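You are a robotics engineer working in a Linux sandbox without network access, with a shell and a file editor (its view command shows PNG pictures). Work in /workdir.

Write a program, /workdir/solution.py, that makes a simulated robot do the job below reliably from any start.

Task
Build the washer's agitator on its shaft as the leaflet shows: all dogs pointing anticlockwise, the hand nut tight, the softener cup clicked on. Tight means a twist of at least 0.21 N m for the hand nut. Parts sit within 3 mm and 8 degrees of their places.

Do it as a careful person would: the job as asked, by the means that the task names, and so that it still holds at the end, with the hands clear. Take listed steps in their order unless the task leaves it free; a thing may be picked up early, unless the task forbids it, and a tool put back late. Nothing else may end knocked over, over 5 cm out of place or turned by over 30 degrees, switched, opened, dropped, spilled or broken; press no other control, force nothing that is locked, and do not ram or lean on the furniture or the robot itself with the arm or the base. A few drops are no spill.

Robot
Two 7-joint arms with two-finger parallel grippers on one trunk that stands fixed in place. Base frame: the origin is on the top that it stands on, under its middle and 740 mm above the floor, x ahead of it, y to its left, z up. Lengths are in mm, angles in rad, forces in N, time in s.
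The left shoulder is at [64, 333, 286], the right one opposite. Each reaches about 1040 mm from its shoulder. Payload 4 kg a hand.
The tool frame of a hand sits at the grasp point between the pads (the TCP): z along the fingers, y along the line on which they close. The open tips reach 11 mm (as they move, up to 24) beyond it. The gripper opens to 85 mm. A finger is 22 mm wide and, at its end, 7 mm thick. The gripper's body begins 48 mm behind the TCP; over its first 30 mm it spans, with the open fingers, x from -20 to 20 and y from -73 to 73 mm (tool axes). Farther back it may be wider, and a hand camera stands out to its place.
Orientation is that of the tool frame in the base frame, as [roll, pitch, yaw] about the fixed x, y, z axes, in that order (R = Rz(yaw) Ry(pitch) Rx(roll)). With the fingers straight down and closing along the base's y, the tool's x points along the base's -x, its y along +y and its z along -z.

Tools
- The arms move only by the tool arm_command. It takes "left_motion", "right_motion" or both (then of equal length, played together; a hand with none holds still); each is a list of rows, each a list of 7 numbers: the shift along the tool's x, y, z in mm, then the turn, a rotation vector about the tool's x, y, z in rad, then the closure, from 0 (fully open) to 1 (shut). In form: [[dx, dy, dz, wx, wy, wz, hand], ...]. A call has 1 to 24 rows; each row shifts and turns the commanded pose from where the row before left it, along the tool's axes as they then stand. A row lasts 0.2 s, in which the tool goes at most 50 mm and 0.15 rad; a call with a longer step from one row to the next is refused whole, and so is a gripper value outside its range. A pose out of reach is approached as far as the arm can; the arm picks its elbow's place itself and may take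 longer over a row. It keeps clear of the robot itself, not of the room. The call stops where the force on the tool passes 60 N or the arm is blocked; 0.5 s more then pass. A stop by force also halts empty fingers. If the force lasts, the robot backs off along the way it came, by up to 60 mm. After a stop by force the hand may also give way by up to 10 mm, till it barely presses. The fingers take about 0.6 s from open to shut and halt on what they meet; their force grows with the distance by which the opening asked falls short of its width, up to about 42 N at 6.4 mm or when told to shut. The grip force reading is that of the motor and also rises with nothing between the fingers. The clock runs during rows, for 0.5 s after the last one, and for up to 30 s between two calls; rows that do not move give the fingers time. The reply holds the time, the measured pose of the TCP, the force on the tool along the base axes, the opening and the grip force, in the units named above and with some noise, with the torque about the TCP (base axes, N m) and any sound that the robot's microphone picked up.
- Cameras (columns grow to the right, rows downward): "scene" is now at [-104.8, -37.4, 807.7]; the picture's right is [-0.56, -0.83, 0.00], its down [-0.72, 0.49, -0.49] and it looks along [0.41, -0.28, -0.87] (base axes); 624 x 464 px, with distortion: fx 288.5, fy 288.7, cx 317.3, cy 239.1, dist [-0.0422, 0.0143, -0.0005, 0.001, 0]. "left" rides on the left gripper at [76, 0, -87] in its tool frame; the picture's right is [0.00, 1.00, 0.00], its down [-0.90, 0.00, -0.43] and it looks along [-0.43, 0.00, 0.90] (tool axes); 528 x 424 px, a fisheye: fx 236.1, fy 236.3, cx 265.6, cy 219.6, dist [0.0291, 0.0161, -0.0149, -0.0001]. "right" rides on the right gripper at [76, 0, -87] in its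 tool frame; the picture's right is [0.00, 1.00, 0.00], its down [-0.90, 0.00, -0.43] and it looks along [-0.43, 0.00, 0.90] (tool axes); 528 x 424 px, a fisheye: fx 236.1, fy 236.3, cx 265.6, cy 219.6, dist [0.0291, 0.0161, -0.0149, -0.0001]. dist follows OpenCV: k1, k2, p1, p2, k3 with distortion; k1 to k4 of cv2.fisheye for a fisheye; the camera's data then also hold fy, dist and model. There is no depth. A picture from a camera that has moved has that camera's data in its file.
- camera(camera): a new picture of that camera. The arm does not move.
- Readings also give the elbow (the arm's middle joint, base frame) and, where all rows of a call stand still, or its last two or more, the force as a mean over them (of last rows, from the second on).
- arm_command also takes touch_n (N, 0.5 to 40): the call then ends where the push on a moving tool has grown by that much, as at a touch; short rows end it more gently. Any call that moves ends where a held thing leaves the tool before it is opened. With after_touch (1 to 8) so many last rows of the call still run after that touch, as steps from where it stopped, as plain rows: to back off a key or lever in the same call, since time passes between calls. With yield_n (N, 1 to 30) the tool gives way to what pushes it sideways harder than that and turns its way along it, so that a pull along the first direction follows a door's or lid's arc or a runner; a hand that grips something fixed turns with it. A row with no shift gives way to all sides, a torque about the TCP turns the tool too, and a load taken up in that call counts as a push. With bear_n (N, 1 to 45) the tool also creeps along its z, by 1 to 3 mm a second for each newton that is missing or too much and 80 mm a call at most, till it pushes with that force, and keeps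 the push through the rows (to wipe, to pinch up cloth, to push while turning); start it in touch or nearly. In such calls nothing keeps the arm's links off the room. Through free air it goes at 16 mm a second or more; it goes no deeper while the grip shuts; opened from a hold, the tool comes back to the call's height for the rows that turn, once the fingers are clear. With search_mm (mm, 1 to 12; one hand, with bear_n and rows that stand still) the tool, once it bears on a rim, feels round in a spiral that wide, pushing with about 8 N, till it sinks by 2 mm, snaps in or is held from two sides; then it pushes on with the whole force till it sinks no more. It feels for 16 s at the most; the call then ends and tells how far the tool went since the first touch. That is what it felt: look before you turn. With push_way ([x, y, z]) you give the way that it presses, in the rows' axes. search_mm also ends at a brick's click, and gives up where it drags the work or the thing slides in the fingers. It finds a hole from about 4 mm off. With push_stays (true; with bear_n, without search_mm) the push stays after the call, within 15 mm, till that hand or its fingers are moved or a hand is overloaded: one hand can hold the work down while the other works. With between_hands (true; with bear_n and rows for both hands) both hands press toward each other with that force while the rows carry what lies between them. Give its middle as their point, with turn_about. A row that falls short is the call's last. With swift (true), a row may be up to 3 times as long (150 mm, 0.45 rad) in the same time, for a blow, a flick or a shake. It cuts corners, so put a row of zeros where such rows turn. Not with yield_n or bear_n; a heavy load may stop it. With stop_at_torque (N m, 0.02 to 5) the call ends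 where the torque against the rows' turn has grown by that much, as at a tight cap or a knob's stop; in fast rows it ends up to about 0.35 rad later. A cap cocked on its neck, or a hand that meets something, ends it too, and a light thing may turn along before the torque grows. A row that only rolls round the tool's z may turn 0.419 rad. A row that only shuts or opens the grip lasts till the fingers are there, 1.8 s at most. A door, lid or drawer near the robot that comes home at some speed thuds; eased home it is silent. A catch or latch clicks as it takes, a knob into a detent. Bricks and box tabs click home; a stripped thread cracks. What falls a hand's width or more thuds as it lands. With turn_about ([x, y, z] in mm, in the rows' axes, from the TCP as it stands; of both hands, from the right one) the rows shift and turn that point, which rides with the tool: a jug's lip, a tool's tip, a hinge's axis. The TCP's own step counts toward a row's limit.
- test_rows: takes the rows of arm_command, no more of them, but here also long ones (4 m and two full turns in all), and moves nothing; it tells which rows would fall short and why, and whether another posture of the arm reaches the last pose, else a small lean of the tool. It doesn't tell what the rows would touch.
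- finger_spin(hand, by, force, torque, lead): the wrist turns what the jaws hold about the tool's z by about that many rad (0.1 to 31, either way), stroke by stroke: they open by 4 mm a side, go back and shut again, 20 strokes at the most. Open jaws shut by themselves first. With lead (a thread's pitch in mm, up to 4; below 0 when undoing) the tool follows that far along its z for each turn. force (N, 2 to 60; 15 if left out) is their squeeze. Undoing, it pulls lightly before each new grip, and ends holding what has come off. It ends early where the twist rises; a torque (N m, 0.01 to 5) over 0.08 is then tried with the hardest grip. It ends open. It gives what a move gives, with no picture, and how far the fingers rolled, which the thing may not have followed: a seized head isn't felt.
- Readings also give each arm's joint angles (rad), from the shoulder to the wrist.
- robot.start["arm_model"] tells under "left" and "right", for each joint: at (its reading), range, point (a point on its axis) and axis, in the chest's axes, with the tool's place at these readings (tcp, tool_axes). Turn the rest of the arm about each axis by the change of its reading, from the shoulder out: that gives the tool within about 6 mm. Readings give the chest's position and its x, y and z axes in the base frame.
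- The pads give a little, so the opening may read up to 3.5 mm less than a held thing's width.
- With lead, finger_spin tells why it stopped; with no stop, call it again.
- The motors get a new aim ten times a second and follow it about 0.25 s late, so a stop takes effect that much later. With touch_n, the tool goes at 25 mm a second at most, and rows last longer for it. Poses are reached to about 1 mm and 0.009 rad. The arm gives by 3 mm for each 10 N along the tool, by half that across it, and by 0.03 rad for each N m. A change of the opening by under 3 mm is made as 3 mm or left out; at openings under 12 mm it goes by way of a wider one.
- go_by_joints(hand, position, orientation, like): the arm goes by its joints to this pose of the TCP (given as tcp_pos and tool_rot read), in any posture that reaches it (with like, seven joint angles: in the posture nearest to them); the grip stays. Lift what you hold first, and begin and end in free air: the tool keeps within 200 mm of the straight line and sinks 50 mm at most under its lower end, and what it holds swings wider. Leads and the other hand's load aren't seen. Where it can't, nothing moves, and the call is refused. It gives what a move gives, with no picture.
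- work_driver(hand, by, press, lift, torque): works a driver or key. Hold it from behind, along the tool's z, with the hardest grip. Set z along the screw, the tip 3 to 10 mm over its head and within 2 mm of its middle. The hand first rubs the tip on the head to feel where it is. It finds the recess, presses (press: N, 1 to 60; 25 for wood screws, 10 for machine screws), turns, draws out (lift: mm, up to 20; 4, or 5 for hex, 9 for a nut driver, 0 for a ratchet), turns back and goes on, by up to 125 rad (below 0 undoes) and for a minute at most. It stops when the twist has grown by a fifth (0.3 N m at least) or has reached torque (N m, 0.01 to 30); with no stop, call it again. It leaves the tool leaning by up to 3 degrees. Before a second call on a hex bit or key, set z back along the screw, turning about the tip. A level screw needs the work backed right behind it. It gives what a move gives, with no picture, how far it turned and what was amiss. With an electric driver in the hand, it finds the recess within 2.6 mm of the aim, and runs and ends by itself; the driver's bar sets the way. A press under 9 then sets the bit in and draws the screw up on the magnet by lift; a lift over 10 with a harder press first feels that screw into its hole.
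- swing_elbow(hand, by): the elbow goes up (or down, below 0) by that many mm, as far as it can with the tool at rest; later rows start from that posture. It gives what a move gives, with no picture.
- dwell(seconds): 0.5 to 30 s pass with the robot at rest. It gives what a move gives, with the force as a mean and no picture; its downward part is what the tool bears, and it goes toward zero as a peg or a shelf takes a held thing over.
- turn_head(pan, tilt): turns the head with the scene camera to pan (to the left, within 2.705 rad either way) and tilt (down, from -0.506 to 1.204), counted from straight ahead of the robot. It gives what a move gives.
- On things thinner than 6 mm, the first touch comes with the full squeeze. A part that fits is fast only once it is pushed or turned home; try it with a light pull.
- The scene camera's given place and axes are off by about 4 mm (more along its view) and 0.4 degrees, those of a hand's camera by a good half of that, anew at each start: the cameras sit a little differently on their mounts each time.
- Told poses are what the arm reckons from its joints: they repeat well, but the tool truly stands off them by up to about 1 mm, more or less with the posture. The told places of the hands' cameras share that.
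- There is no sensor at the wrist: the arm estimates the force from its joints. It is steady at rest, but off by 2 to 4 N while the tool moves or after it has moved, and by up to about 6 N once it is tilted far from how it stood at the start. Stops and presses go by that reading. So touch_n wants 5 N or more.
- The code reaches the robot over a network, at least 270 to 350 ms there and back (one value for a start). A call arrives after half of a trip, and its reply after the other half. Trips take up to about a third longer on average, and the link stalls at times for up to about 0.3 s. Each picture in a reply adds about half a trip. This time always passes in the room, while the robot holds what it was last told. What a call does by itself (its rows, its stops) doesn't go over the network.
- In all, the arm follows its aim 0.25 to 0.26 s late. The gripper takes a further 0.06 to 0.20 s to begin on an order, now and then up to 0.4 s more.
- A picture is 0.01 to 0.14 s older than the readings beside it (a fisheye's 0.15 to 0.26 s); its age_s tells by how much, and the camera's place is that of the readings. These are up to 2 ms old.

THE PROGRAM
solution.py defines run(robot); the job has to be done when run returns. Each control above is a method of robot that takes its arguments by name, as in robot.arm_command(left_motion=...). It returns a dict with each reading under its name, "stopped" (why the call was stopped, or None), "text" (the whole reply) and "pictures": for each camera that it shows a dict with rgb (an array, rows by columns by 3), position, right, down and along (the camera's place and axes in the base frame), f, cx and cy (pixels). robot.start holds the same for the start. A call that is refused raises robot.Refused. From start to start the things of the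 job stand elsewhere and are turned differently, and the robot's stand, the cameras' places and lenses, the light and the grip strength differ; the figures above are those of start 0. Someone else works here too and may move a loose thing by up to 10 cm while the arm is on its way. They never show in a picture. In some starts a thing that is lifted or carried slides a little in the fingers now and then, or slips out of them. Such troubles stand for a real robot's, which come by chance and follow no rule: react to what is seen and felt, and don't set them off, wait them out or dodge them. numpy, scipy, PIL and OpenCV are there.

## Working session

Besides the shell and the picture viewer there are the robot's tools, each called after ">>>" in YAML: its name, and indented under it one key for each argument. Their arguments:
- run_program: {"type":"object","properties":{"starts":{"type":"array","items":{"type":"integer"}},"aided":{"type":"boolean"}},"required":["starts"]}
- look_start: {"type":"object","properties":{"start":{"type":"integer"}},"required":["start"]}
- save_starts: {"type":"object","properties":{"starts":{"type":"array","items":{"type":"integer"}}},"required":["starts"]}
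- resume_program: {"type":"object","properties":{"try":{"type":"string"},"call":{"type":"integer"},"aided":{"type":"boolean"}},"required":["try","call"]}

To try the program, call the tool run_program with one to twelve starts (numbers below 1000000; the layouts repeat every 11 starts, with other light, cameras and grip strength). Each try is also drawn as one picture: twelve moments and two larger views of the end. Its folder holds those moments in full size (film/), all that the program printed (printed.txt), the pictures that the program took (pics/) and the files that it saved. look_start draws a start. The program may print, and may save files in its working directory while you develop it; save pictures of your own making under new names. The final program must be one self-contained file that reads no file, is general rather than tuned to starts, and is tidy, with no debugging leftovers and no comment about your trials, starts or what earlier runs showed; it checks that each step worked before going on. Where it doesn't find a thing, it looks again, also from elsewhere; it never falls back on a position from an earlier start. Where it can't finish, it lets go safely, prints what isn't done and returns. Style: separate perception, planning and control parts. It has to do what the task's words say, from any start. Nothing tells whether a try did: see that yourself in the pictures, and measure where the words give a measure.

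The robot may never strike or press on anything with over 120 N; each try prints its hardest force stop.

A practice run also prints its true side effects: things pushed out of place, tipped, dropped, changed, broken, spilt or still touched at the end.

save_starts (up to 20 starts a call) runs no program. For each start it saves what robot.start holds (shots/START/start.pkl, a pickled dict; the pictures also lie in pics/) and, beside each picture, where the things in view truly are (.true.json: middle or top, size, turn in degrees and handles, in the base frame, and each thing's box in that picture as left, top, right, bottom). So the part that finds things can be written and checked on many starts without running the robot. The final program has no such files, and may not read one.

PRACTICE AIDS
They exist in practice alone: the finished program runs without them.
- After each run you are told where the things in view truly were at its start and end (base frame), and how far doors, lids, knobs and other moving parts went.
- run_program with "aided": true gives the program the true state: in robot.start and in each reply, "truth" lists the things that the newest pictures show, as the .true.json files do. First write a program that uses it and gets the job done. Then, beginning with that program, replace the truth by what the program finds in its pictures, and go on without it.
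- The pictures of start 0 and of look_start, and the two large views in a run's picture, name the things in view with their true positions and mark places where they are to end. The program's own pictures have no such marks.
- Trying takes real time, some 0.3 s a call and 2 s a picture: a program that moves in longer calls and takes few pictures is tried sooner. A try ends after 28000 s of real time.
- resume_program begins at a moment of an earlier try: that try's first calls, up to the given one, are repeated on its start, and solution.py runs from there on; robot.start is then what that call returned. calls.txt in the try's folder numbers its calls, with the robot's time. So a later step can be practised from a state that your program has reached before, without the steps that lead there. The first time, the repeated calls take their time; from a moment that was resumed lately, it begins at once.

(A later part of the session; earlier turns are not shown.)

```bash
cd /workdir; cat src/4_planning.py src/5_control.py
```

```text
# ======================================================================================================
# Planning
# ======================================================================================================

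BUILDER, HELPER = "right", "left"       # the one arm mounts every part; the other fetches what it can't reach
TRAVEL_HEIGHTS = (320.0, 260.0, 200.0)  # of an empty hand on its way; the highest that is in reach
CARRY_HEIGHT, CARRY_MARGIN = 35.0, 15.0  # a load's least distance from the table and from things on it
SWING_RADIUS = 245.0                    # the least distance from the arm's foot at which the hand swings round it
LOOK_HEIGHT = 100.0                     # of the hand over its grasp when it takes the last look
LEAST_CLEARANCE, GOOD_CLEARANCE = 1.2, 8.0
HEIGHT_TOLERANCE, DOG_TOLERANCE = 3.5, 3.5 * DEG


class Linkage:
    """An arm's joints. Its plain posture has the elbow up, in the upright plane through shoulder and wrist."""

    def __init__(self, start, side):
        model = start["arm_model"][side]
        chest = pose_from_axes(start["chest position"], start["chest axes"])
        self.zero, self.limits = np.array(model["at"]), np.array(model["range"])
        self.points, self.axes = apply(chest, model["point"]), np.array(model["axis"]) @ chest[:3, :3].T
        self.tool = chest @ pose_from_axes(model["tcp"], model["tool_axes"])
        self.foot = self.points[0] * (1, 1, 0)

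    def bearing(self, position):
        return math.atan2(position[1] - self.foot[1], position[0] - self.foot[0])

    def forward(self, angles):
        """The tool's pose and how it changes with each joint."""
        chain, points, axes = np.eye(4), [], []
        for point, axis, turn in zip(self.points, self.axes, angles - self.zero):
            points.append(apply(chain, point))
            axes.append(chain[:3, :3] @ axis)
            chain = chain @ pose_of(point, axis * turn) @ pose_of(-point)
        tool = chain @ self.tool
        return tool, np.hstack([np.cross(axes, tool[:3, 3] - points) / 300, axes]).T

    def posture(self, pose):
        """The joint angles of the plain posture for a tool pose, or None if it is out of reach."""
        sense, bearing = np.sign(self.axes[0, 2]), self.bearing(pose[:3, 3])
        angles = np.array([sense * bearing, 0.3, 0, 1.6, 0, 1.25, sense * wrap(yaw_of(pose) - bearing)])
        for _ in range(25):
            tool, slopes = self.forward(angles)
            miss = np.r_[(pose[:3, 3] - tool[:3, 3]) / 300, tool[:3, :3] @ turn_between(tool, pose)]
            if np.linalg.norm(miss) < 1e-3:
                inside = (angles > self.limits[:, 0] + 0.06) & (angles < self.limits[:, 1] - 0.06)
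                return angles if inside.all() and angles[3] > 0.3 else None
            slopes[:, 2] = 0
            step = slopes.T @ np.linalg.solve(slopes @ slopes.T + 1e-4 * np.eye(6), miss)
            angles = angles + step * min(1.0, 0.4 / np.abs(step).max())
        return None

    def overhead(self, pose):
        """The pose over the given one to which an empty hand travels, or None."""
        poses = (raised(pose, height - pose[2, 3]) for height in TRAVEL_HEIGHTS)
        return next((pose for pose in poses if self.posture(pose) is not None), None)


def hand_points(width):
    """Points on the outside of the fingers, the palm, the camera and the wrist, in the tool frame."""
    blocks = hand_blocks(width) + [Prism(rectangle(40, 100, -24, 24), -125, -68).corners,
                                   cylinder(48, -300, -80, 8).corners]
    points = [corners[:, None] + share * (corners - corners[:, None]) for corners in blocks for share in (0.25, 0.5)]
    return np.unique(np.vstack([each.reshape(-1, 3) for each in points]).round(1), axis=0)


class Obstacle:
    """The upright convex column in which a block stands."""

    def __init__(self, corners):
        self.outline = cv2.convexHull(corners[:, :2].astype(np.float32))[:, 0].astype(float)
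        self.walls = side_normals(self.outline)[:, :2]
        self.offsets = (self.walls * self.outline).sum(1)
        self.top = corners[:, 2].max()

    def level_gaps(self, points):
        return (points[:, :2] @ self.walls.T - self.offsets).max(1)

    def gaps(self, points):
        return np.maximum(self.level_gaps(points), points[:, 2] - self.top)


def clearance(points, obstacles):
    return min(float(obstacle.gaps(points).min()) for obstacle in obstacles)


@dataclass(eq=False)
class Grasp:
    thing: Thing
    side: str
    tool: np.ndarray
    cost: float
    opening: float
    for_mounting: bool      # or else only to set the part down in a better place

    def like(self, other):
        return (self.side == other.side and apart(self.thing.pose, other.thing.pose) < 3
                and np.linalg.norm(turn_between(self.tool, other.tool)) < 0.3)


def grasp_poses(thing, lean):
    """(tool pose, cost) for the ways to take a part that stands on the table."""
    part = thing.part
    headings = yaw_of(thing.pose) + np.array([90, 270]) * DEG if part is DOG else np.arange(0, 360, 15) * DEG
    for heading in headings:
        for rank, tips in enumerate(part.tips):
            for across in {part.rim, -part.rim}:
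                tool = tool_down(thing.pose[:3, 3] + UP * (tips + 11 * math.sin(abs(lean))), heading, lean)
                yield tool @ pose_of((0, across, -finger_reach(part.width))), 4 * rank + 10 * abs(lean)


def plan_grasps(thing, obstacles, linkages, mountable):
    """The grasps of a part that are clear and in reach, the best first."""
    for side, leans in ((BUILDER, (0,)), (HELPER, (0,)), (BUILDER, (-0.35, 0.35)), (HELPER, (-0.35, 0.35))):
        linkage, grasps = linkages[side], []
        for slack, opening in enumerate((thing.part.opening, thing.part.width + 7)):
            points = hand_points(opening)
            for lean in leans:
                for tool, cost in grasp_poses(thing, lean):
                    gap = clearance(apply(tool, points), obstacles)
                    twist = abs(wrap(yaw_of(tool) - linkage.bearing(tool[:3, 3])))
                    direct = side == BUILDER and not lean and mountable(inverse(tool) @ thing.pose)
                    cost += 2 * slack + twist + 1.5 * max(GOOD_CLEARANCE - gap, 0) + 30 * (not direct)
                    if gap > LEAST_CLEARANCE:
                        grasps.append(Grasp(thing, side, tool, cost, opening, direct))
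        for grasp in sorted(grasps, key=lambda grasp: grasp.cost):
            if linkage.posture(grasp.tool) is not None and linkage.overhead(grasp.tool) is not None:
                yield grasp


def seat_choices(part, shaft, pins):
    """The poses that the part may have in the agitator, about the shaft's or a free pin's pose."""
    if part is DOG:
        return [raised(pin, part.seat) for pin in pins]
    count = part.symmetry or 72
    return [shaft @ upright(0, 0, part.seat, k * TURN / count) for k in range(count)]


def plan_seat(grip, seats, linkage):
    """The seat that a part held with the grip reaches with the wrist least twisted, or None."""
    def twist(seat):
        return abs(wrap(yaw_of(seat @ inverse(grip)) - linkage.bearing(seat[:3, 3])))

    seat = min(seats, key=twist)
    return seat if twist(seat) < 135 * DEG else None


def nearest_seat(thing, seats):
    """The seat that a part on the shaft is to go to, turned like the part as far as its symmetry allows."""
    seat = min(seats, key=lambda seat: apart(seat, thing.pose))
    turn = wrap(yaw_of(thing.pose) - yaw_of(seat))
    return seat @ upright(0, 0, 0, turn - (wrap(turn, TURN / thing.part.symmetry) if thing.part.symmetry else 0))


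def is_seated(thing, seat):
    swung = thing.part is DOG and abs(wrap(yaw_of(thing.pose) - yaw_of(seat))) > DOG_TOLERANCE
    return not swung and thing.pose[2, 3] - seat[2, 3] < HEIGHT_TOLERANCE


def plan_regrasp(thing, linkage):
    """The tool pose in which to take hold of a part on the shaft."""
    bearing = linkage.bearing(thing.pose[:3, 3])
    return min(grasp_poses(thing, 0), key=lambda choice: choice[1] + abs(wrap(yaw_of(choice[0]) - bearing)))[0]


def staging_pose(tool, linkage):
    """Where to begin the way in to a pose over the shaft: straight out from the shoulder."""
    offset = (tool[:3, 3] - linkage.foot) * (1, 1, 0)
    return shifted(tool, offset * max(SWING_RADIUS / np.linalg.norm(offset) - 1, 0))


def swing(start, goal, linkage, bulge):
    """Tool poses on an arc round the arm's foot; the way to a goal near the foot ends straight inward."""
    end = staging_pose(goal, linkage)
    bearings = [linkage.bearing(pose[:3, 3]) for pose in (start, end)]
    radii = [apart(pose, pose_of(linkage.foot)) for pose in (start, end)]
    twists = [wrap(yaw_of(pose) - bearing) for pose, bearing in zip((start, end), bearings)]
    sweep = bearings[1] - bearings[0]
    turn = sweep + twists[1] - twists[0]
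    tipping = turn_between(upright(0, 0, 0, turn) @ start, end)
    length = math.hypot(sweep * max(radii), radii[1] - radii[0]) + abs(bulge)
    count = math.ceil(max(length / 20, abs(turn) / 0.13, np.linalg.norm(tipping) / 0.1, 1))
    poses = []
    for share in np.linspace(0, 1, count + 1):
        radius = np.interp(share, (0, 1), radii) + bulge * math.sin(math.pi * share)
        pose = upright(0, 0, 0, share * turn) @ start @ pose_of(rotvec=share * tipping)
        pose[:3, 3] = linkage.foot + max(radius, min(*radii, SWING_RADIUS)) * direction(bearings[0] + share * sweep)
        poses.append(pose)
    return poses + steps_between(raised(end, -end[2, 3]), raised(goal, -goal[2, 3]), 20)


def plan_carry(start, goal, points, obstacles, proven_table, linkage):
    """A way from over start to over goal for the points of hand and load: low, and over the table.

    What is too tall to pass over can only be avoided.
    """
    low = [obstacle for obstacle in obstacles if obstacle.top < TRAVEL_HEIGHTS[0]]
    tall = [obstacle for obstacle in obstacles if obstacle not in low]
    ways = []
    for bulge in (0, -120, -60, 60, 120):
        poses, heights = swing(start, goal, linkage, bulge), []
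        for pose in poses:
            placed = apply(pose, points)
            floors = [(obstacle.level_gaps(placed) < CARRY_MARGIN) * (obstacle.top + CARRY_MARGIN) for obstacle in low]
            heights.append((np.maximum(np.max(floors, 0), CARRY_HEIGHT) - placed[:, 2]).max())
        heights = [max(heights[max(i - 1, 0):i + 2]) for i in range(len(poses))]
        poses = [raised(pose, height) for pose, height in zip(poses, heights)]
        places = np.array([pose[:3, 3] for pose in poses])
        hazard = places[:, 2] + 3 * np.maximum(proven_table.level_gaps(places) + 30, 0)
        hazard += [200 * max(10 - clearance(apply(pose, points), tall), 0) for pose in poses]
        ways.append((hazard[1:] @ np.linalg.norm(np.diff(places, axis=0), axis=1), poses))
    ways = [poses for _, poses in sorted(ways, key=lambda way: way[0])]
    return next((poses for poses in ways if all(linkage.posture(pose) is not None for pose in poses[::4])), ways[0])


def free_places(part, obstacles, proven_table, linkages):
    """Places to set a part down at, clear of everything and in easy reach of both arms, the best first."""
    places = table_grid(0, 20.0).reshape(-1, 3).astype(float)
    gaps = np.min([obstacle.gaps(places) for obstacle in obstacles], 0) - part.radius
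    reach = np.array([np.linalg.norm(places - linkage.foot, axis=1) for linkage in linkages.values()])
    inside = proven_table.level_gaps(places) < -0.5 * part.radius
    good = inside & (gaps > 12) & (reach.min(0) > 280) & (reach.max(0) < 580) & (places[:, 0] > 150)
    return places[good][np.argsort(-np.minimum(gaps, 70)[good] + 0.02 * reach.max(0)[good])]


# ======================================================================================================
# Control
# ======================================================================================================

TOUCH = 8.0
OPENINGS = (0, 8.9, 12.9, 17, 34.4, 51.1, 68.5, 85), (1, 0.9, 0.85, 0.8, 0.6, 0.4, 0.2, 0)


class Setback(Exception):
    """A step did not work; it may be tried again."""


class Arm:
    """One arm with its gripper and camera."""

    def __init__(self, robot, side):
        self.robot, self.side, self.reading = robot, side, robot.start
        self.linkage = Linkage(robot.start, side)
        self.aim = self.pose
        self.closure = float(np.interp(self.width, *OPENINGS))
        picture = robot.start["pictures"][side]
        camera = pose_from_axes(picture["position"], [picture[axis] for axis in ("right", "down", "along")])
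        self.mount, self.gains = inverse(self.pose) @ camera, None

    @property
    def pose(self):
        return pose_of(self.reading[f"{self.side}_tcp_pos"],
                       Rotation.from_euler("xyz", self.reading[f"{self.side}_tool_rot"]).as_rotvec())

    @property
    def width(self):
        return self.reading[f"{self.side}_grip_width"]

    @property
    def force(self):
        return np.array(self.reading[f"{self.side}_contact_force"])

    def send(self, rows, **options):
        rows = [[*map(float, row), self.closure] for row in rows]
        self.reading = self.robot.arm_command(**{f"{self.side}_motion": rows}, **options)
        trace(self, options)
        return not self.reading["stopped"]

    def follow(self, path, step, **options):
        """Goes through the poses in straight lines; tells whether it got to the last without a stop."""
        poses = [self.aim]
        for target in path:
            poses += steps_between(poses[-1], target, step)
        rows = [[*(inverse(a) @ b)[:3, 3], *turn_between(a, b)] for a, b in zip(poses, poses[1:])]
        if all(self.send(rows[i:i + 24], **options) for i in range(0, len(rows), 24)):
            self.aim = path[-1]
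            return np.linalg.norm(self.pose[:3, 3] - self.aim[:3, 3]) < 8
        self.aim = self.pose
        if "left the tool" in self.reading["stopped"]:
            raise Setback("the part slipped out of the fingers")
        if "row's line" in self.reading["text"]:
            line = [pose for a, b in zip(poses, poses[1:]) for pose in steps_between(a, b, 0.2)]
            self.aim = min(line, key=lambda pose: np.linalg.norm(pose[:3, 3] - self.pose[:3, 3]))
        return False

    def move(self, target, step=45.0, **options):
        return self.follow([target], step, **options)

    def go(self, target, step=45.0):
        if not self.move(target, step):
            raise Setback("the arm did not get where it was sent")

    def lower(self, depth, step=4.0, touch=TOUCH):
        """Goes straight down till it touches; tells whether the way was free."""
        return self.move(raised(self.aim, -depth), step, touch_n=touch)

    def rise_to(self, height, step=45.0):
        return self.move(raised(self.aim, max(height - self.aim[2, 3], 0)), step)

    def settle(self, target, point=(0, 0, 0), within=0.35):
        """In free air: brings a point that rides with the tool to where the target pose would have it."""
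        for _ in range(6):
            miss = apply(target, point) - apply(self.pose, point)
            if np.hypot(*miss[:2]) < within and abs(miss[2]) < 2 * within:
                return
            if np.linalg.norm(miss) > 6 or np.linalg.norm(self.force) > 14:
                raise Setback("something is in the hand's way")
            self.go(shifted(self.aim, 0.8 * miss))

    def travel(self, target):
        """Goes by the joints to the target, in the plain posture."""
        posture = self.linkage.posture(target)
        if posture is None:
            raise Setback("a pose is out of reach")
        try:
            self.reading = self.robot.go_by_joints(
                hand=self.side, position=target[:3, 3].tolist(), like=posture.tolist(),
                orientation=Rotation.from_matrix(target[:3, :3]).as_euler("xyz").tolist())
        except self.robot.Refused as refusal:
            raise Setback(f"a pose was refused: {refusal}") from refusal
        trace(self, "joints")
        self.aim = self.pose if self.reading["stopped"] else target
        if self.reading["stopped"]:
            raise Setback("the arm was stopped on its way")

    def set_opening(self, width):
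        self.closure = float(np.interp(width, *OPENINGS))
        self.send([np.zeros(6)] * 2)

    def press(self, force, seconds, **options):
        """Pushes along the fingers with a steady force."""
        self.send([np.zeros(6)] * round(seconds / 0.2), bear_n=force, **options)
        self.aim = shifted(self.aim, self.pose[:3, 3] - self.aim[:3, 3])

    def spin(self, angle, torque):
        """Screws down what is between the fingers; gives how far they rolled and whether the torque was reached."""
        self.reading = self.robot.finger_spin(hand=self.side, by=angle, force=20, torque=torque, lead=THREAD_PITCH)
        trace(self, "spin")
        self.aim, self.closure = self.pose, float(np.interp(self.width, *OPENINGS))
        return self.reading["fingers rolled"], "torque" in (self.reading["stopped"] or "")

    def look(self):
        self.reading = self.robot.dwell(seconds=0.5)
        picture = self.robot.camera(camera=self.side)["pictures"][self.side]
        view = View(picture, self.pose, self.mount, self.width, self.gains)
        trace_look(self, view)
        self.gains = view.gains
        return view
```

```bash
cd /workdir; cat src/6_job.py src/0_debug.py; cat dev/build.sh dev/lib.py dev/ed.py dev/x_drop.py
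```

```text
# ======================================================================================================
# The job
# ======================================================================================================

TRIES = 6
NUT_TORQUE = 0.45
PARKING = {"left": tool_down((300, 600, 400), 45 * DEG), "right": tool_down((330, -580, 420), -45 * DEG)}
LOOKOUTS = [tool_down(position, heading * DEG) for position, heading in (
    ((250, -200, 400), 15), ((200, 80, 400), 20), ((210, -540, 400), -20))]
MORE_LOOKOUTS = [tool_down(position, heading * DEG) for position, heading in (
    ((330, -400, 380), -10), ((340, -60, 380), 45), ((230, 130, 380), 90), ((130, -60, 400), 110),
    ((120, -560, 420), -70))]
SHAFT_STANDS = (-75, 76), (0, 0), (75, 76)
# Shifts and turns with which a part that has stuck is tried again.
JIGGLES = [(0, 0, 0)] + [(*radius * direction(k * 2.4)[:2], (-1) ** k * radius * 2.5 * DEG)
                         for k, radius in enumerate(0.5 * np.sqrt(np.arange(1, 19)))]


class Impossible(Exception):
    """The job cannot be finished."""


@dataclass(eq=False)
class Load:
    """A part in a hand, with its pose in the tool frame."""
    arm: Arm
    part: Part
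    grip: np.ndarray

    @property
    def pose(self):
        return self.arm.pose @ self.grip

    @property
    def held(self):
        return self.arm.width > 0.5 * self.part.width

    def tool_for(self, pose):
        return pose @ inverse(self.grip)

    def check_held(self):
        if not self.held:
            raise Setback(f"the {self.part.name} is not in the hand")


class Job:
    def __init__(self, robot):
        self.robot = robot
        self.arms = {side: Arm(robot, side) for side in (BUILDER, HELPER)}
        self.builder = self.arms[BUILDER]
        self.linkages = {side: arm.linkage for side, arm in self.arms.items()}
        self.bench = Bench()
        self.load = None
        self.failed_grasps = []
        self.begun = False      # whether the part that is due may be on the shaft already

    # ---- finding things

    def survey(self):
        """Finds the shaft and the parts, and measures how the builder's camera sits."""
        self.arms[HELPER].travel(PARKING[HELPER])
        arm, views, plate = self.builder, [], None
        arm.set_opening(85)
        for lookout in LOOKOUTS + MORE_LOOKOUTS:
            if plate is None or len(views) < len(LOOKOUTS):
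                arm.travel(lookout)
                views.append(arm.look())
                found = find_plate(views[-1]) if plate is None else None
                plate = found[0] if found and found[1] > 0.6 else plate
        if plate is None:
            raise Impossible("the shaft's plate was not found")
        if min(apart(plate, upright(*foot, 0)) for foot in ARM_FOOT.values()) < BASE.radius + 40:
            raise Impossible("an arm's foot stands where the vaned base has to go")
        self.bench.shaft = plate
        close_views = list(self.shaft_views(260, (-75, 76), (-75, 0), (0, 0), (75, 0), (75, 76)))
        self.leave_shaft()
        error, self.bench.shaft, support = calibrate(views + close_views, plate)
        arm.mount = arm.mount @ error
        note("calibration", error[:3, 3].round(2), self.bench.shaft[:2, 3].round(2), round(yaw_of(self.bench.shaft) / DEG, 2), round(support, 2))
        if support < 0.5:
            raise Impossible("the shaft could not be measured")
        for view in views:
            view.lens = Lens(view.lens.picture, view.tool @ arm.mount)
            self.bench.update(view)
        self.search(self.bench.due, MORE_LOOKOUTS)
        note("map", [(t.part.name, t.middle[:2].round().tolist(), round(t.merit, 2)) for t in self.bench.loose])

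    def shaft_views(self, height, *stands):
        """Pictures of the shaft from above, each with a twist of the wrist in degrees and a step back from it."""
        arm, shaft = self.builder, self.bench.shaft[:3, 3]
        for twist, back in stands:
            heading = arm.linkage.bearing(shaft) + twist * DEG
            self.go_over_shaft(tool_down(shaft + UP * height - back * direction(heading), heading))
            yield arm.look()

    def go_over_shaft(self, tool):
        """Brings the builder's empty hand to a pose above the agitator."""
        arm = self.builder
        self.make_way_for(arm)
        arm.rise_to(tool[2, 3])
        if apart(arm.aim, tool) > 130 or np.linalg.norm(turn_between(arm.aim, tool)) > 1.7:
            self.leave_shaft()
            arm.travel(staging_pose(raised(tool, max(TRAVEL_HEIGHTS[0] - tool[2, 3], 0)), arm.linkage))
        arm.go(raised(tool, max(arm.aim[2, 3] - tool[2, 3], 0)))
        arm.go(tool)

    def leave_shaft(self):
        arm = self.builder
        if apart(arm.aim, self.bench.shaft) < 130:
            arm.rise_to(TRAVEL_HEIGHTS[0])
            arm.go(staging_pose(arm.aim, arm.linkage))

    def search(self, parts, lookouts):
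        """Looks from one place after another while any of the parts is missing."""
        for lookout in lookouts:
            if set(parts) & set(self.bench.missing):
                self.make_way_for(self.builder)
                self.builder.travel(lookout)
                self.bench.update(self.builder.look())
                note("searched", [(t.part.name, t.middle[:2].round().tolist(), round(t.merit, 2)) for t in self.bench.loose])

    # ---- taking parts

    def seats(self, part):
        return seat_choices(part, self.bench.shaft, self.bench.free_pins() if part is DOG else ())

    def seat_for(self, part, grip):
        return plan_seat(grip, self.seats(part), self.builder.linkage)

    def grasp_for(self, thing):
        obstacles = [Obstacle(block) for block in self.bench.blocks(but=thing)]
        grasps = plan_grasps(thing, obstacles, self.linkages, lambda grip: self.seat_for(thing.part, grip) is not None)
        return next((grasp for grasp in grasps if not any(grasp.like(failed) for failed in self.failed_grasps)), None)

    def choose_grasp(self, part):
        self.search([part], LOOKOUTS + MORE_LOOKOUTS)
        things = [thing for thing in self.bench.loose if thing.part is part]
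        if not things:
            raise Setback(f"the {part.name} was not found")
        grasps = list(filter(None, map(self.grasp_for, things)))
        if not grasps:
            self.failed_grasps.clear()
            raise Setback(f"no way was found to take the {part.name}")
        return min(grasps, key=lambda grasp: grasp.cost + 100 * max(0.8 - grasp.thing.merit, 0))

    def approach(self, part):
        """Brings a hand over a part; gives the grasp as planned from there."""
        self.leave_shaft()
        for _ in range(TRIES):
            planned = self.choose_grasp(part)
            arm = self.arms[planned.side]
            note("approach", part.name, planned.side, planned.tool[:3, 3].round(1), round(yaw_of(planned.tool) / DEG), round(planned.cost, 1), planned.for_mounting)
            self.make_way_for(arm)
            self.failed_grasps.append(planned)
            overhead = arm.linkage.overhead(planned.tool)
            arm.travel(overhead)
            arm.set_opening(planned.opening)
            arm.go(raised(planned.tool, LOOK_HEIGHT))
            self.failed_grasps.remove(planned)
            planned.thing.seen_from = 1000
            self.bench.update(arm.look())
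            near = [thing for thing in self.bench.loose if thing.part is part and thing.seen_from < 400
                    and np.linalg.norm(thing.middle - planned.thing.middle) < 14]
            grasp = self.grasp_for(near[0]) if near else None
            if grasp and grasp.side == planned.side:
                if np.linalg.norm(turn_between(planned.tool, grasp.tool)) > 0.3:
                    arm.go(overhead)
                    arm.travel(arm.linkage.overhead(grasp.tool))
                return grasp
            note("not there", [(t.part.name, t.middle[:2].round().tolist(), round(t.merit, 2)) for t in self.bench.loose])
            if not near:
                self.bench.forget(planned.thing)
            arm.go(overhead)
        raise Setback(f"the {part.name} was not where it had been seen")

    def make_way_for(self, arm):
        for other in self.arms.values():
            if other is not arm and apart(other.aim, PARKING[other.side]) > 10:
                other.rise_to(TRAVEL_HEIGHTS[1])
                other.travel(PARKING[other.side])

    def close_on(self, arm, part, tool, opening):
        """Comes down round a part and shuts the fingers on it."""
        above = raised(tool, part.height - part.tips[0] + 12)
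        arm.set_opening(opening)
        arm.go(raised(tool, arm.aim[2, 3] - tool[2, 3]))
        arm.move(above, 12, touch_n=TOUCH)
        arm.settle(above, within=0.6)
        if not arm.lower(above[2, 3] - tool[2, 3]) and arm.pose[2, 3] > tool[2, 3] + 2:
            raise Setback(f"the fingers met something on the way to the {part.name}")
        arm.set_opening(0)
        if abs(arm.width - part.width) > 4:
            raise Setback(f"the fingers did not close on the {part.name}")

    def pick(self, part):
        """Takes a part off the table; tells whether it is held so that it can be mounted."""
        grasp = self.approach(part)
        arm, thing = self.arms[grasp.side], grasp.thing
        self.failed_grasps.append(grasp)
        self.close_on(arm, part, grasp.tool, grasp.opening)
        view = arm.look()
        held = fit_on_table(view, thing, 8)
        if not held:
            raise Setback(f"the {part.name} is not seen between the fingers")
        self.load = Load(arm, part, inverse(view.tool) @ held.pose)
        note("grip", part.name, self.load.grip[:3, 3].round(2), round(yaw_of(self.load.grip) / DEG, 1), round(held.merit, 2), "moved", (held.pose - thing.pose)[:2, 3].round(2))
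        self.bench.forget(thing)
        self.failed_grasps.remove(grasp)
        arm.go(raised(arm.aim, 20), 10)
        self.load.check_held()
        return grasp.for_mounting and self.seat_for(part, self.load.grip) is not None

    def fetch(self, part):
        """Gets the part into the builder's hand, by way of a better place if need be."""
        for _ in range(TRIES):
            if self.pick(part):
                return
            self.set_down()
        raise Setback(f"the {part.name} could not be taken the right way")

    def carry(self, goal):
        """Brings the load over a pose."""
        load, arm = self.load, self.load.arm
        points = np.vstack([hand_points(arm.width), apply(load.grip, load.part.filling)])
        obstacles = [Obstacle(block) for block in self.bench.blocks()]
        path = plan_carry(arm.aim, load.tool_for(goal), points, obstacles, Obstacle(self.bench.table), arm.linkage)
        note("carry", [round(p[2, 3]) for p in path])
        if not arm.follow(path, 22):
            raise Setback(f"the arm was stopped while it carried the {load.part.name}")
        load.check_held()

    def recheck_grip(self):
        """Looks at the load and allows for a slide in the fingers; tells whether there was one."""
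        load = self.load
        grip = fit_in_hand(load.arm.look(), load.part, load.grip)
        note("recheck", None if grip is None else ((grip - load.grip)[:3, 3].round(1), (turn_between(load.grip, grip) / DEG).round(1)))
        if grip is not None:
            load.grip = grip
        return grip is not None

    def set_down(self):
        """Puts the load on a free piece of the table."""
        load, arm = self.load, self.load.arm
        obstacles = [Obstacle(block) for block in self.bench.blocks()]
        for place in free_places(load.part, obstacles, Obstacle(self.bench.table), self.linkages):
            pose = upright(*place, arm.linkage.bearing(place) - yaw_of(load.tool_for(np.eye(4))))
            tool = load.tool_for(pose)
            if arm.linkage.overhead(tool) is not None and arm.linkage.posture(tool) is not None:
                break
        else:
            raise Impossible("there is no free place on the table")
        note("set down", place)
        self.carry(pose)
        arm.go(raised(tool, 20), 20)
        arm.lower(23, 3)
        self.bench.loose.append(Thing(load.part, pose, seen_from=1000))
        self.let_go(load.part.opening)
        arm.go(arm.linkage.overhead(tool))

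    def let_go(self, opening):
        self.load.arm.set_opening(opening)
        self.load = None

    # ---- mounting parts

    def slide_on(self, seat, height):
        """Lowers the load from a height along its guide, shifting it a little wherever it sticks."""
        load, arm, part = self.load, self.builder, self.load.part
        for count, (dx, dy, turn) in enumerate(JIGGLES):
            above = shifted(seat, (dx, dy, height - part.seat)) @ upright(0, 0, 0, turn * (part.symmetry == 4))
            arm.go(load.tool_for(above), 15)
            arm.settle(load.tool_for(above), load.grip[:3, 3])
            load.check_held()
            lowest = max(part.seat - 2, SHAFT_TOP - 45 - (arm.pose - load.pose)[2, 3])
            free = arm.lower(height - lowest, 4, 12)
            home = (THREAD_START if part is NUT else part.seat) + HEIGHT_TOLERANCE
            note("lowered", part.name, (load.pose - seat)[:3, 3].round(1), round(load.pose[2, 3], 1), free)
            if not free and load.pose[2, 3] > home and count % 6 == 0:
                self.recheck_grip()
            height = load.pose[2, 3]
            if free or height < home or (count > 1 and height < part.guided):
                return
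            height += 3
            arm.rise_to(arm.aim[2, 3] + 3)
        raise Setback(f"the {part.name} would not go on")

    def tighten(self, seat):
        """Screws the nut down from where it rests on the thread."""
        arm, height = self.builder, self.load.pose[2, 3]
        self.load = None

        def hold():
            return tool_down((*seat[:2, 3], height + NUT.tips[0] + finger_reach(NUT.width)), yaw_of(arm.aim))

        if arm.pose[2, 3] > hold()[2, 3] + 2:
            arm.set_opening(NUT.opening)
            arm.go(hold())
            arm.set_opening(0)
        arm.press(5, 0.6)
        for _ in range(TRIES):
            angle, tight = arm.spin(20, NUT_TORQUE)
            note("spin", angle, tight)
            height = max(height - angle / TURN * THREAD_PITCH, NUT.seat)
            arm.go(hold())
            if tight:
                return
        raise Setback("the hand nut did not come tight")

    def click_on(self):
        """Presses the cup home and tries it with a light pull."""
        arm = self.builder
        for force in (22, 35):
            arm.press(force, 1.6)
            if not arm.move(raised(arm.aim, 6), 1, touch_n=TOUCH):
                return
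            arm.lower(8)
        raise Setback("the softener cup did not click on")

    def put_on(self, seat, height):
        """Slides the load to its seat, fastens it if it has a fastening, and lets go."""
        part, arm = self.load.part, self.builder
        self.slide_on(seat, height)
< truncated lines 325-337 >
...se) - yaw_of(seat)) / DEG, 1))
        self.go_over_shaft(raised(tool, max(SHAFT_TOP + 45 - tool[2, 3], 45)))
        self.close_on(arm, part, tool, min(part.opening, part.width + 9))
        self.load = Load(arm, part, inverse(arm.pose) @ thing.pose)

    def find_on_shaft(self, part, seats):
        """Looks for a part on or over one of the seats, first from where the hand is; gives it and the seat."""
        seats = seats if part is DOG else seats[:1]
        views = self.shaft_views(max(SHAFT_TOP, part.seat + part.height) + 45, *SHAFT_STANDS)
        if len(seats) == 1 and apart(self.builder.aim, self.bench.shaft) < 50:
            views = itertools.chain([self.builder.look()], views)
        for view in views:
            thing = fit_on_shaft(view, part, seats, self.bench.mounted)
            if thing:
                seat = nearest_seat(thing, seats)
                note("confirm", part.name, (thing.pose - seat)[:3, 3].round(1), round(wrap(yaw_of(thing.pose) - yaw_of(seat)) / DEG, 1), round(thing.merit, 2))
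                if thing.pose[2, 3] < part.guided:
                    thing.pose[:2, 3] = seat[:2, 3]
                return thing, seat
            note("not on shaft", part.name)
        return None, None

    def dogs_in_place(self):
        """Looks at the mounted dogs again; the first that has swung or gone is due once more."""
        seats = seat_choices(DOG, self.bench.shaft, self.bench.pins())
        unsure = [thing for thing in self.bench.mounted if thing.part is DOG]
        for view in self.shaft_views(SHAFT_TOP + 45, *SHAFT_STANDS):
            fits = {}
            for dog in unsure:
                others = [thing for thing in self.bench.mounted if thing is not dog]
                fits[dog] = fit_on_shaft(view, DOG, [nearest_seat(dog, seats)], others)
                fit, seat = fits[dog], nearest_seat(dog, seats); note("dog check", fit and ((fit.pose - seat)[:3, 3].round(1), round(wrap(yaw_of(fit.pose) - yaw_of(seat)) / DEG, 1), round(fit.merit, 2)), round(yaw_of(seat) / DEG))
            unsure = [dog for dog, fit in fits.items() if not (fit and is_seated(fit, nearest_seat(dog, seats)))]
            if all(fits.values()):
                break
        if unsure:
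            self.bench.mounted.remove(unsure[0])
            self.begun = True
        return not unsure

    def add(self, part):
        """One try at mounting the part that is due, from wherever it is."""
        thing, seat = self.find_on_shaft(part, self.seats(part)) if self.begun else (None, None)
        if thing is None:
            self.begun = False
            if part is RETAINER and not self.dogs_in_place():
                return
            self.fetch(part)
            seat = self.seat_for(part, self.load.grip)
            self.begun = True
            self.carry(seat)
            self.put_on(seat, part.entry + 4)
        elif part in (NUT, CUP) or not is_seated(thing, seat):
            self.take_again(thing, seat)
            self.put_on(seat, thing.pose[2, 3])
        thing, seat = self.find_on_shaft(part, [seat])
        if not (thing and is_seated(thing, seat)):
            raise Setback(f"the {part.name} is not seen in its seat")
        self.bench.mounted.append(Thing(part, seat))
        self.begun = False

    # ---- the whole

    def put_back(self):
        """Puts the load on the table, unless it is fast on the shaft."""
        load = self.load
        lift = SHAFT_TOP + CARRY_MARGIN - load.pose[2, 3]
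        if lift > 0 and apart(load.pose, self.bench.shaft) < 40 and not load.arm.lower(-lift, 4, 12):
            self.let_go(load.part.width + 8)
        else:
            self.set_down()
            self.begun = False

    def recover(self):
        """Gets the hands empty and up after a setback, and looks at what lies under them."""
        if self.load and self.load.held:
            self.put_back()
        if self.load:
            self.begun = apart(self.load.pose, self.bench.shaft) < 60
            self.load = None
        for arm in self.arms.values():
            if arm.closure == 1:
                arm.set_opening(arm.width + 10)
            if arm.aim[2, 3] < TRAVEL_HEIGHTS[1]:
                arm.rise_to(TRAVEL_HEIGHTS[1] + 20, 20)
                self.bench.update(arm.look())

    def build(self):
        self.survey()
        tries, shaken = collections.Counter(), False
        while self.bench.due:
            part = self.bench.due[0]
            tries[part] += 1
            if tries[part] > TRIES + 3 * LEAFLET_ORDER.count(part):
                raise Impossible(f"the {part.name} could not be mounted")
            try:
                if shaken:
                    self.recover()
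                shaken = False
                self.add(part)
            except Setback as setback:
                print(f"Trying again: {setback}.")
                note("SETBACK", setback)
                shaken = True
        self.leave_shaft()


def run(robot):
    job = Job(robot)
    try:
        job.build()
        print("The agitator is built.")
    except (Impossible, Setback) as reason:
        print(f"Stopped: {reason}. Not mounted: {', '.join(part.name for part in job.bench.due)}.")
    job.builder.travel(PARKING[BUILDER])
CALLS = [0]
CALL_LIMIT = 900
def note(*words):
    with open("trace.txt", "a") as f: print(*words, file=f)
def trace(arm, tag=""):
    r = arm.reading; h = arm.side
    extra = [l for l in r['text'].split('\n') if not l.startswith(('left', 'right', 'chest', 'head', 't:', 'truth'))]
    note('   ', CALLS[0], h[0], r['t'], r[h + '_tcp_pos'], r[h + '_tool_rot'], 'F', r[h + '_contact_force'], 'w', r[h + '_grip_width'], r[h + '_grasp_force'], 'q', [round(q, 1) for q in r[h + '_joint angles']], tag or '', *[e[:110] for e in extra])
def trace_look(arm, view):
    import pickle
    with open("looks.pkl", "ab") as f: pickle.dump(dict(call=CALLS[0], side=arm.side, tool=view.tool, mount=arm.mount, width=arm.width, gains=view.gains, truth=LAST.get('truth')), f)
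    note('    look', CALLS[0])
LAST = {}
class DevLimit(BaseException): pass
class Counted:
    def __init__(self, robot): self._robot = robot; self.start = robot.start; self.Refused = robot.Refused
    def __getattr__(self, name):
        def call(**kw):
            CALLS[0] += 1
            if CALLS[0] > CALL_LIMIT: raise DevLimit()
            r = getattr(self._robot, name)(**kw); LAST.clear(); LAST.update(r); return r
        return call
if 'run' in globals():
    _run = run
    def run(robot):
        try: _run(Counted(robot))
        except DevLimit: print("DEV LIMIT")
        print("calls", CALLS[0])
#!/bin/bash
# dev build: with trace notes; $1 = optional experiment file
cd /workdir; cat src/1_*.py src/2_*.py src/3_*.py src/4_*.py src/5_*.py src/6_*.py > solution.py; printf '\n\n' >> solution.py
[ -n "$1" ] && cat dev/$1 >> solution.py
cat src/0_debug.py >> solution.py
python3 -c "import ast;ast.parse(open('/workdir/solution.py').read())" && python3 -m pyflakes solution.py 2>/dev/null; wc -l solution.py
import glob, json, pickle, sys, time
for _f in sorted(glob.glob('/workdir/src/[0-9]*.py')): exec(compile(open(_f).read(),_f,'exec'))
def save(p,rgb): cv2.imwrite(p,np.ascontiguousarray(np.clip(rgb,0,255).astype(np.uint8)[:,:,::-1]))
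def grid(ims,cols):
    ims=list(ims)
    while len(ims)%cols: ims.append(ims[0]*0)
    return np.vstack([np.hstack(ims[i:i+cols]) for i in range(0,len(ims),cols)])
def loadpic(png):
    p=json.load(open(png[:-4]+'.json')); p['rgb']=cv2.imread(png)[:,:,::-1].copy(); return p
MOUNT=pose_from_axes((76,0,-87),[(0,1,0),(-.9026,0,-.4305),(-.4305,0,.9026)])
def loadview(png,width=85,mount=np.zeros(6),gains=None):
    p=loadpic(png); tool=None
    if p['model']=='fisheye': tool=pose_from_axes(p['position'],[p[a] for a in ('right','down','along')])@inverse(MOUNT)
    return View(p,mount,gains,tool,width)
ER=np.array([.99,.14,.9,.0034,.002,.004])
NAMES={'vaned base':BASE,'thrust ring':RING,'spiral auger':AUGER,'drive cam':CAM,'agitator dog':DOG,'dog retainer':RETAINER,'hand nut':NUT,'softener cup':CUP}
def truth(s):
    T={}
    for c in ('scene','left','right'):
        for t in json.load(open(f'/workdir/shots/{s%11}/pics/000_{c}.true.json'))['things']:
            if t['name'] in NAMES: T[(t['name'],tuple(t['centre']))]=t
    return list(T.values())
def draw(view,items,size=400,blockers=(),full=False):
    trs=[Trace(view,sh,p,blockers=blockers) for sh,p in items]
    allp=np.vstack([t.pixels for t in trs]+[np.zeros((0,2))])
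    if full or not len(allp): c0=np.array(view.free.shape[::-1])/2; half=c0[0]
    else: c0=(allp.min(0)+allp.max(0))/2; half=max(15,np.abs(allp-c0).max()*1.25)
    k=size/2/half; M=np.array([[k,0,size/2-k*c0[0]],[0,k,size/2-k*c0[1]]])
    src=np.clip(view.rgb,0,255).astype(np.uint8); src[view.free==0]=(src[view.free==0]*.7+[30,0,30]).astype(np.uint8)
    im=cv2.warpAffine(src,M,(size,size),flags=cv2.INTER_CUBIC)
    for t in trs:
        o=t.match(2.)
        for p,d in zip(t.pixels,o): cv2.circle(im,tuple((((p-c0)*k+size/2)*16).astype(int)),18,(0,255,0) if abs(d)<.9 else (255,0,0),-1,16,4)
    return im
def runviews(run,mount=np.zeros(6)):
    fs=[f for f in sorted(glob.glob(f'/workdir/runs/{run}/pics/*_right.png'),key=lambda f:int(f.split('/')[-1].split('_')[0])) if '/000_' not in f]
    return fs,loadview(fs[0]).gains
def looks(run):
    out=[]
    with open(f'/workdir/runs/{run}/looks.pkl','rb') as f:
        while True:
            try: out.append(pickle.load(f))
            except EOFError: break
    fs=[f for f in sorted(glob.glob(f'/workdir/runs/{run}/pics/*.png'),key=lambda f:int(f.split('/')[-1].split('_')[0])) if '/000_' not in f]
    for L,f in zip(out,fs[len(fs)-len(out):]): L['file']=f
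    return out
def lookview(run,L,mount=None):
    p=loadpic(L['file'])
    return View(p,L['tool'],L['mount'] if mount is None else mount,L['width'],L['gains'])
def at(run,call): return lookview(run,[L for L in looks(run) if L['call']==call][0])
def startview(s,side):
    st=pickle.load(open(f'/workdir/shots/{s}/start.pkl','rb')); p=st['pictures'][side]
    told=pose_from_axes(p['position'],[p[a] for a in ('right','down','along')])
    return View(p,told@inverse(MOUNT),MOUNT,85)
def truepose(q):
    part=NAMES[q['name']]; return upright(*q['centre'][:2],q['foot_top_z'][0],q['yaw']*DEG)@pose_of(-part.middle*(1,1,0))
def events(run,kinds):
    LL={L['call']:L for L in looks(run)}; last=None
    for l in open(f'/workdir/runs/{run}/trace.txt').read().split('\n'):
        if l.startswith('    look'): last=LL[int(l.split()[1])]
        if l.startswith(kinds): yield l,last
def shaft_of(run):
    import re
    l=[l for l in open(f'/workdir/runs/{run}/trace.txt') if l.startswith('calib')][0]; n=[float(x) for x in re.findall(r'-?\d+\.?\d*',l)]
    return upright(n[3],n[4],0,n[5]*DEG)
RUNS=lambda pat:[d.split('/')[-1] for d in sorted(glob.glob('/workdir/runs/'+pat))]
def sub(f,a,b):
    f='/workdir/src/'+[x for x in __import__('os').listdir('/workdir/src') if x.startswith(str(f))][0]
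    s=open(f).read(); assert s.count(a)==1,(f,a,s.count(a)); open(f,'w').write(s.replace(a,b))
def between(f,a,b,new):
    f='/workdir/src/'+[x for x in __import__('os').listdir('/workdir/src') if x.startswith(str(f))][0]
    s=open(f).read(); i=s.index(a); j=s.index(b,i) if b else len(s); open(f,'w').write(s[:i]+new+s[j:])
def run(robot):
    job = Job(robot); job.survey(); arm = job.builder
    rng = np.random.default_rng(int(abs(robot.start['right_tcp_pos'][0]) * 10))
    high = rng.random() < 0.5 if False else HIGH
    for part in (BASE, RING, AUGER) + ((CAM,) if high else ()):
        job.add(part)
    for part in ((DOG, DOG, DOG, DOG, RETAINER, NUT, CUP) if high else (CAM, DOG, DOG, DOG, RETAINER, NUT, CUP)):
        try:
            job.fetch(part); load = job.load
            seat = job.seat_for(part, load.grip)
            points = np.vstack([hand_points(arm.width), apply(load.grip, part.filling)])
            path = plan_carry(arm.aim, load.tool_for(seat), points, [Obstacle(b) for b in job.bench.blocks()], Obstacle(job.bench.table), arm.linkage)
            if high:
                fine = [p for a, b in zip(path, path[1:]) for p in steps_between(a, b, 22)]
                first = next(i for i, p in enumerate(fine) if (p @ load.grip)[2, 3] > 50 and apart(p, job.bench.shaft) < 220)
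                k = int(rng.integers(first, len(fine) - 1))
                arm.follow([path[0]] + fine[:k + 1], 22)
            else:
                place = free_places(part, [Obstacle(b) for b in job.bench.blocks()], Obstacle(job.bench.table), job.linkages)[0]
                job.carry(upright(*place, arm.linkage.bearing(place) + 90 * DEG - yaw_of(load.tool_for(np.eye(4)))))
                arm.rise_to(100 + (40 if part is CUP else 0))
                arm.go(arm.aim @ pose_of(rotvec=(0, (100 if part in (CAM, RETAINER, NUT) else rng.uniform(60, 100)) * DEG, 0)))
                if part in (CAM, RETAINER, NUT): arm.go(arm.aim @ pose_of(rotvec=(0, 0, 0)))
            at = load.pose
            arm.set_opening(min(part.width + 30, 85)); job.load = None
            arm.rise_to(300)
            arm.set_opening(85)
            note("DROPPED", part.name, at[:3, 3].round())
            c = at[:3, 3] * (1, 1, 0); b = arm.linkage.bearing(c)
            if not high: arm.go(tool_down(c + UP * 300, b))
            view = arm.look(); T = [q for q in LAST['truth'] if q['name'].split()[-1] == part.name.split()[-1] and q['centre'][2] > -50]
            old = [t.middle for t in job.bench.loose if t.part is part] + SEEN.get(part.name, [])
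            T = [q for q in T if all(np.linalg.norm(np.array(q['centre']) - o) > 8 for o in old)]
            note("TRUTH", T)
            if T:
                c = np.array(min(T, key=lambda q: np.linalg.norm(np.array(q['centre']) - c))['centre']); SEEN.setdefault(part.name, []).append(c); b = arm.linkage.bearing(c)
                z = 280 if np.hypot(*(c[:2] - job.bench.shaft[:2, 3])) < 170 else 130 + part.height * 0.5
                for tw in (-60, 0, 60):
                    tool = tool_down((c[0], c[1], z), b + tw * DEG)
                    arm.go(raised(tool, arm.aim[2, 3] - z)); arm.go(tool); arm.look(); note("FALLEN", part.name, c.tolist())
                job.bench.loose.append(Thing(CUP if part is CUP else CAM, upright(c[0], c[1], 0), 5.0)) if False else None
                job.bench.mounted_extra = None
                EXTRA.append(apply(upright(c[0], c[1], 0), cylinder(part.radius + 5, 0, part.height + 10, 8).corners))
                arm.rise_to(320)
        except Setback as s:
            note("SETBACK", s); job.recover()
SEEN = {}; EXTRA = []
_sb = Bench.blocks
Bench.blocks = lambda self, but=None: _sb(self, but) + EXTRA
_up = Bench.update
def _update(self, view):
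    _up(self, view); self.loose = [t for t in self.loose if all(np.linalg.norm((t.middle - c)[:2]) > 25 for cs in SEEN.values() for c in cs)]
Bench.update = _update
Job.search = lambda self, parts, lookouts: None
HIGH = False
```

```bash
cd /workdir; sed -n 320,342p src/6_job.py; ls runs | tail -20; cat dev/t26.py
```

```text
    def put_on(self, seat, height):
        """Slides the load to its seat, fastens it if it has a fastening, and lets go."""
        part, arm = self.load.part, self.builder
        self.slide_on(seat, height)
        if part is NUT:
            self.tighten(seat)
        else:
            if part is CUP:
                self.click_on()
            self.let_go(part.width + (5 if part is DOG else 10))
        arm.rise_to(max(arm.aim[2, 3] + 45, SHAFT_TOP + 45), 20)

    def take_again(self, thing, seat):
        """Takes hold of a part that is on its guide but not as it should be."""
        part, arm = thing.part, self.builder
        tool = plan_regrasp(thing, arm.linkage)
        note("take again", part.name, (thing.pose - seat)[:3, 3].round(1), round(wrap(yaw_of(thing.pose) - yaw_of(seat)) / DEG, 1))
        self.go_over_shaft(raised(tool, max(SHAFT_TOP + 45 - tool[2, 3], 45)))
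        self.close_on(arm, part, tool, min(part.opening, part.width + 9))
        self.load = Load(arm, part, inverse(arm.pose) @ thing.pose)

    def find_on_shaft(self, part, seats):
020_start21
021_start11
022_start4
023_start11
023_start12
023_start13
025_start13
025_start14
025_start16
025_start17
025_start18
025_start19
025_start20
025_start21
026_start14
026_start16
026_start19
026_start21
027_start12
027_start18
from lib import *
import re
def fallen(runs):
    for run in runs:
        G={}
        for l,L in events(run,'FALLEN'):
            nm,c=re.match(r'FALLEN (.*) (\[.*\])',l).groups(); G.setdefault((nm,c),[]).append(L)
        for (nm,c),Ls in G.items():
            part=[p for p in LEAFLET_ORDER if p.name==nm][0]; c=np.array(eval(c))
            q=[q for L in Ls for q in L['truth'] if np.linalg.norm(np.array(q['centre'])-c)<6]
            yield run,part,(q[0] if q else None),c,[lookview(run,L) for L in Ls]
def crop(v,c,r,size=200):
    p=v.lens.project(np.array([c]))[0]; half=max(12,np.abs(v.lens.project(c+r*np.r_[np.eye(3),-np.eye(3)])-p).max()*1.3); k=size/2/half
    return cv2.warpAffine(np.clip(v.rgb,0,255).astype(np.uint8),np.array([[k,0,size/2-k*p[0]],[0,k,size/2-k*p[1]]]),(size,size),flags=cv2.INTER_CUBIC)
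if __name__=='__main__':
    ims=[]
    for run,part,q,c,vs in fallen(sys.argv[1:]):
        print(run,part.name,q and (q['centre'],q['yaw'],q['tilt'],q['foot_top_z'])); ims+=[crop(v,c,max(part.radius,part.height/2)*1.1) for v in vs]
    save('../tmp/a.png',grid(ims,6))
```

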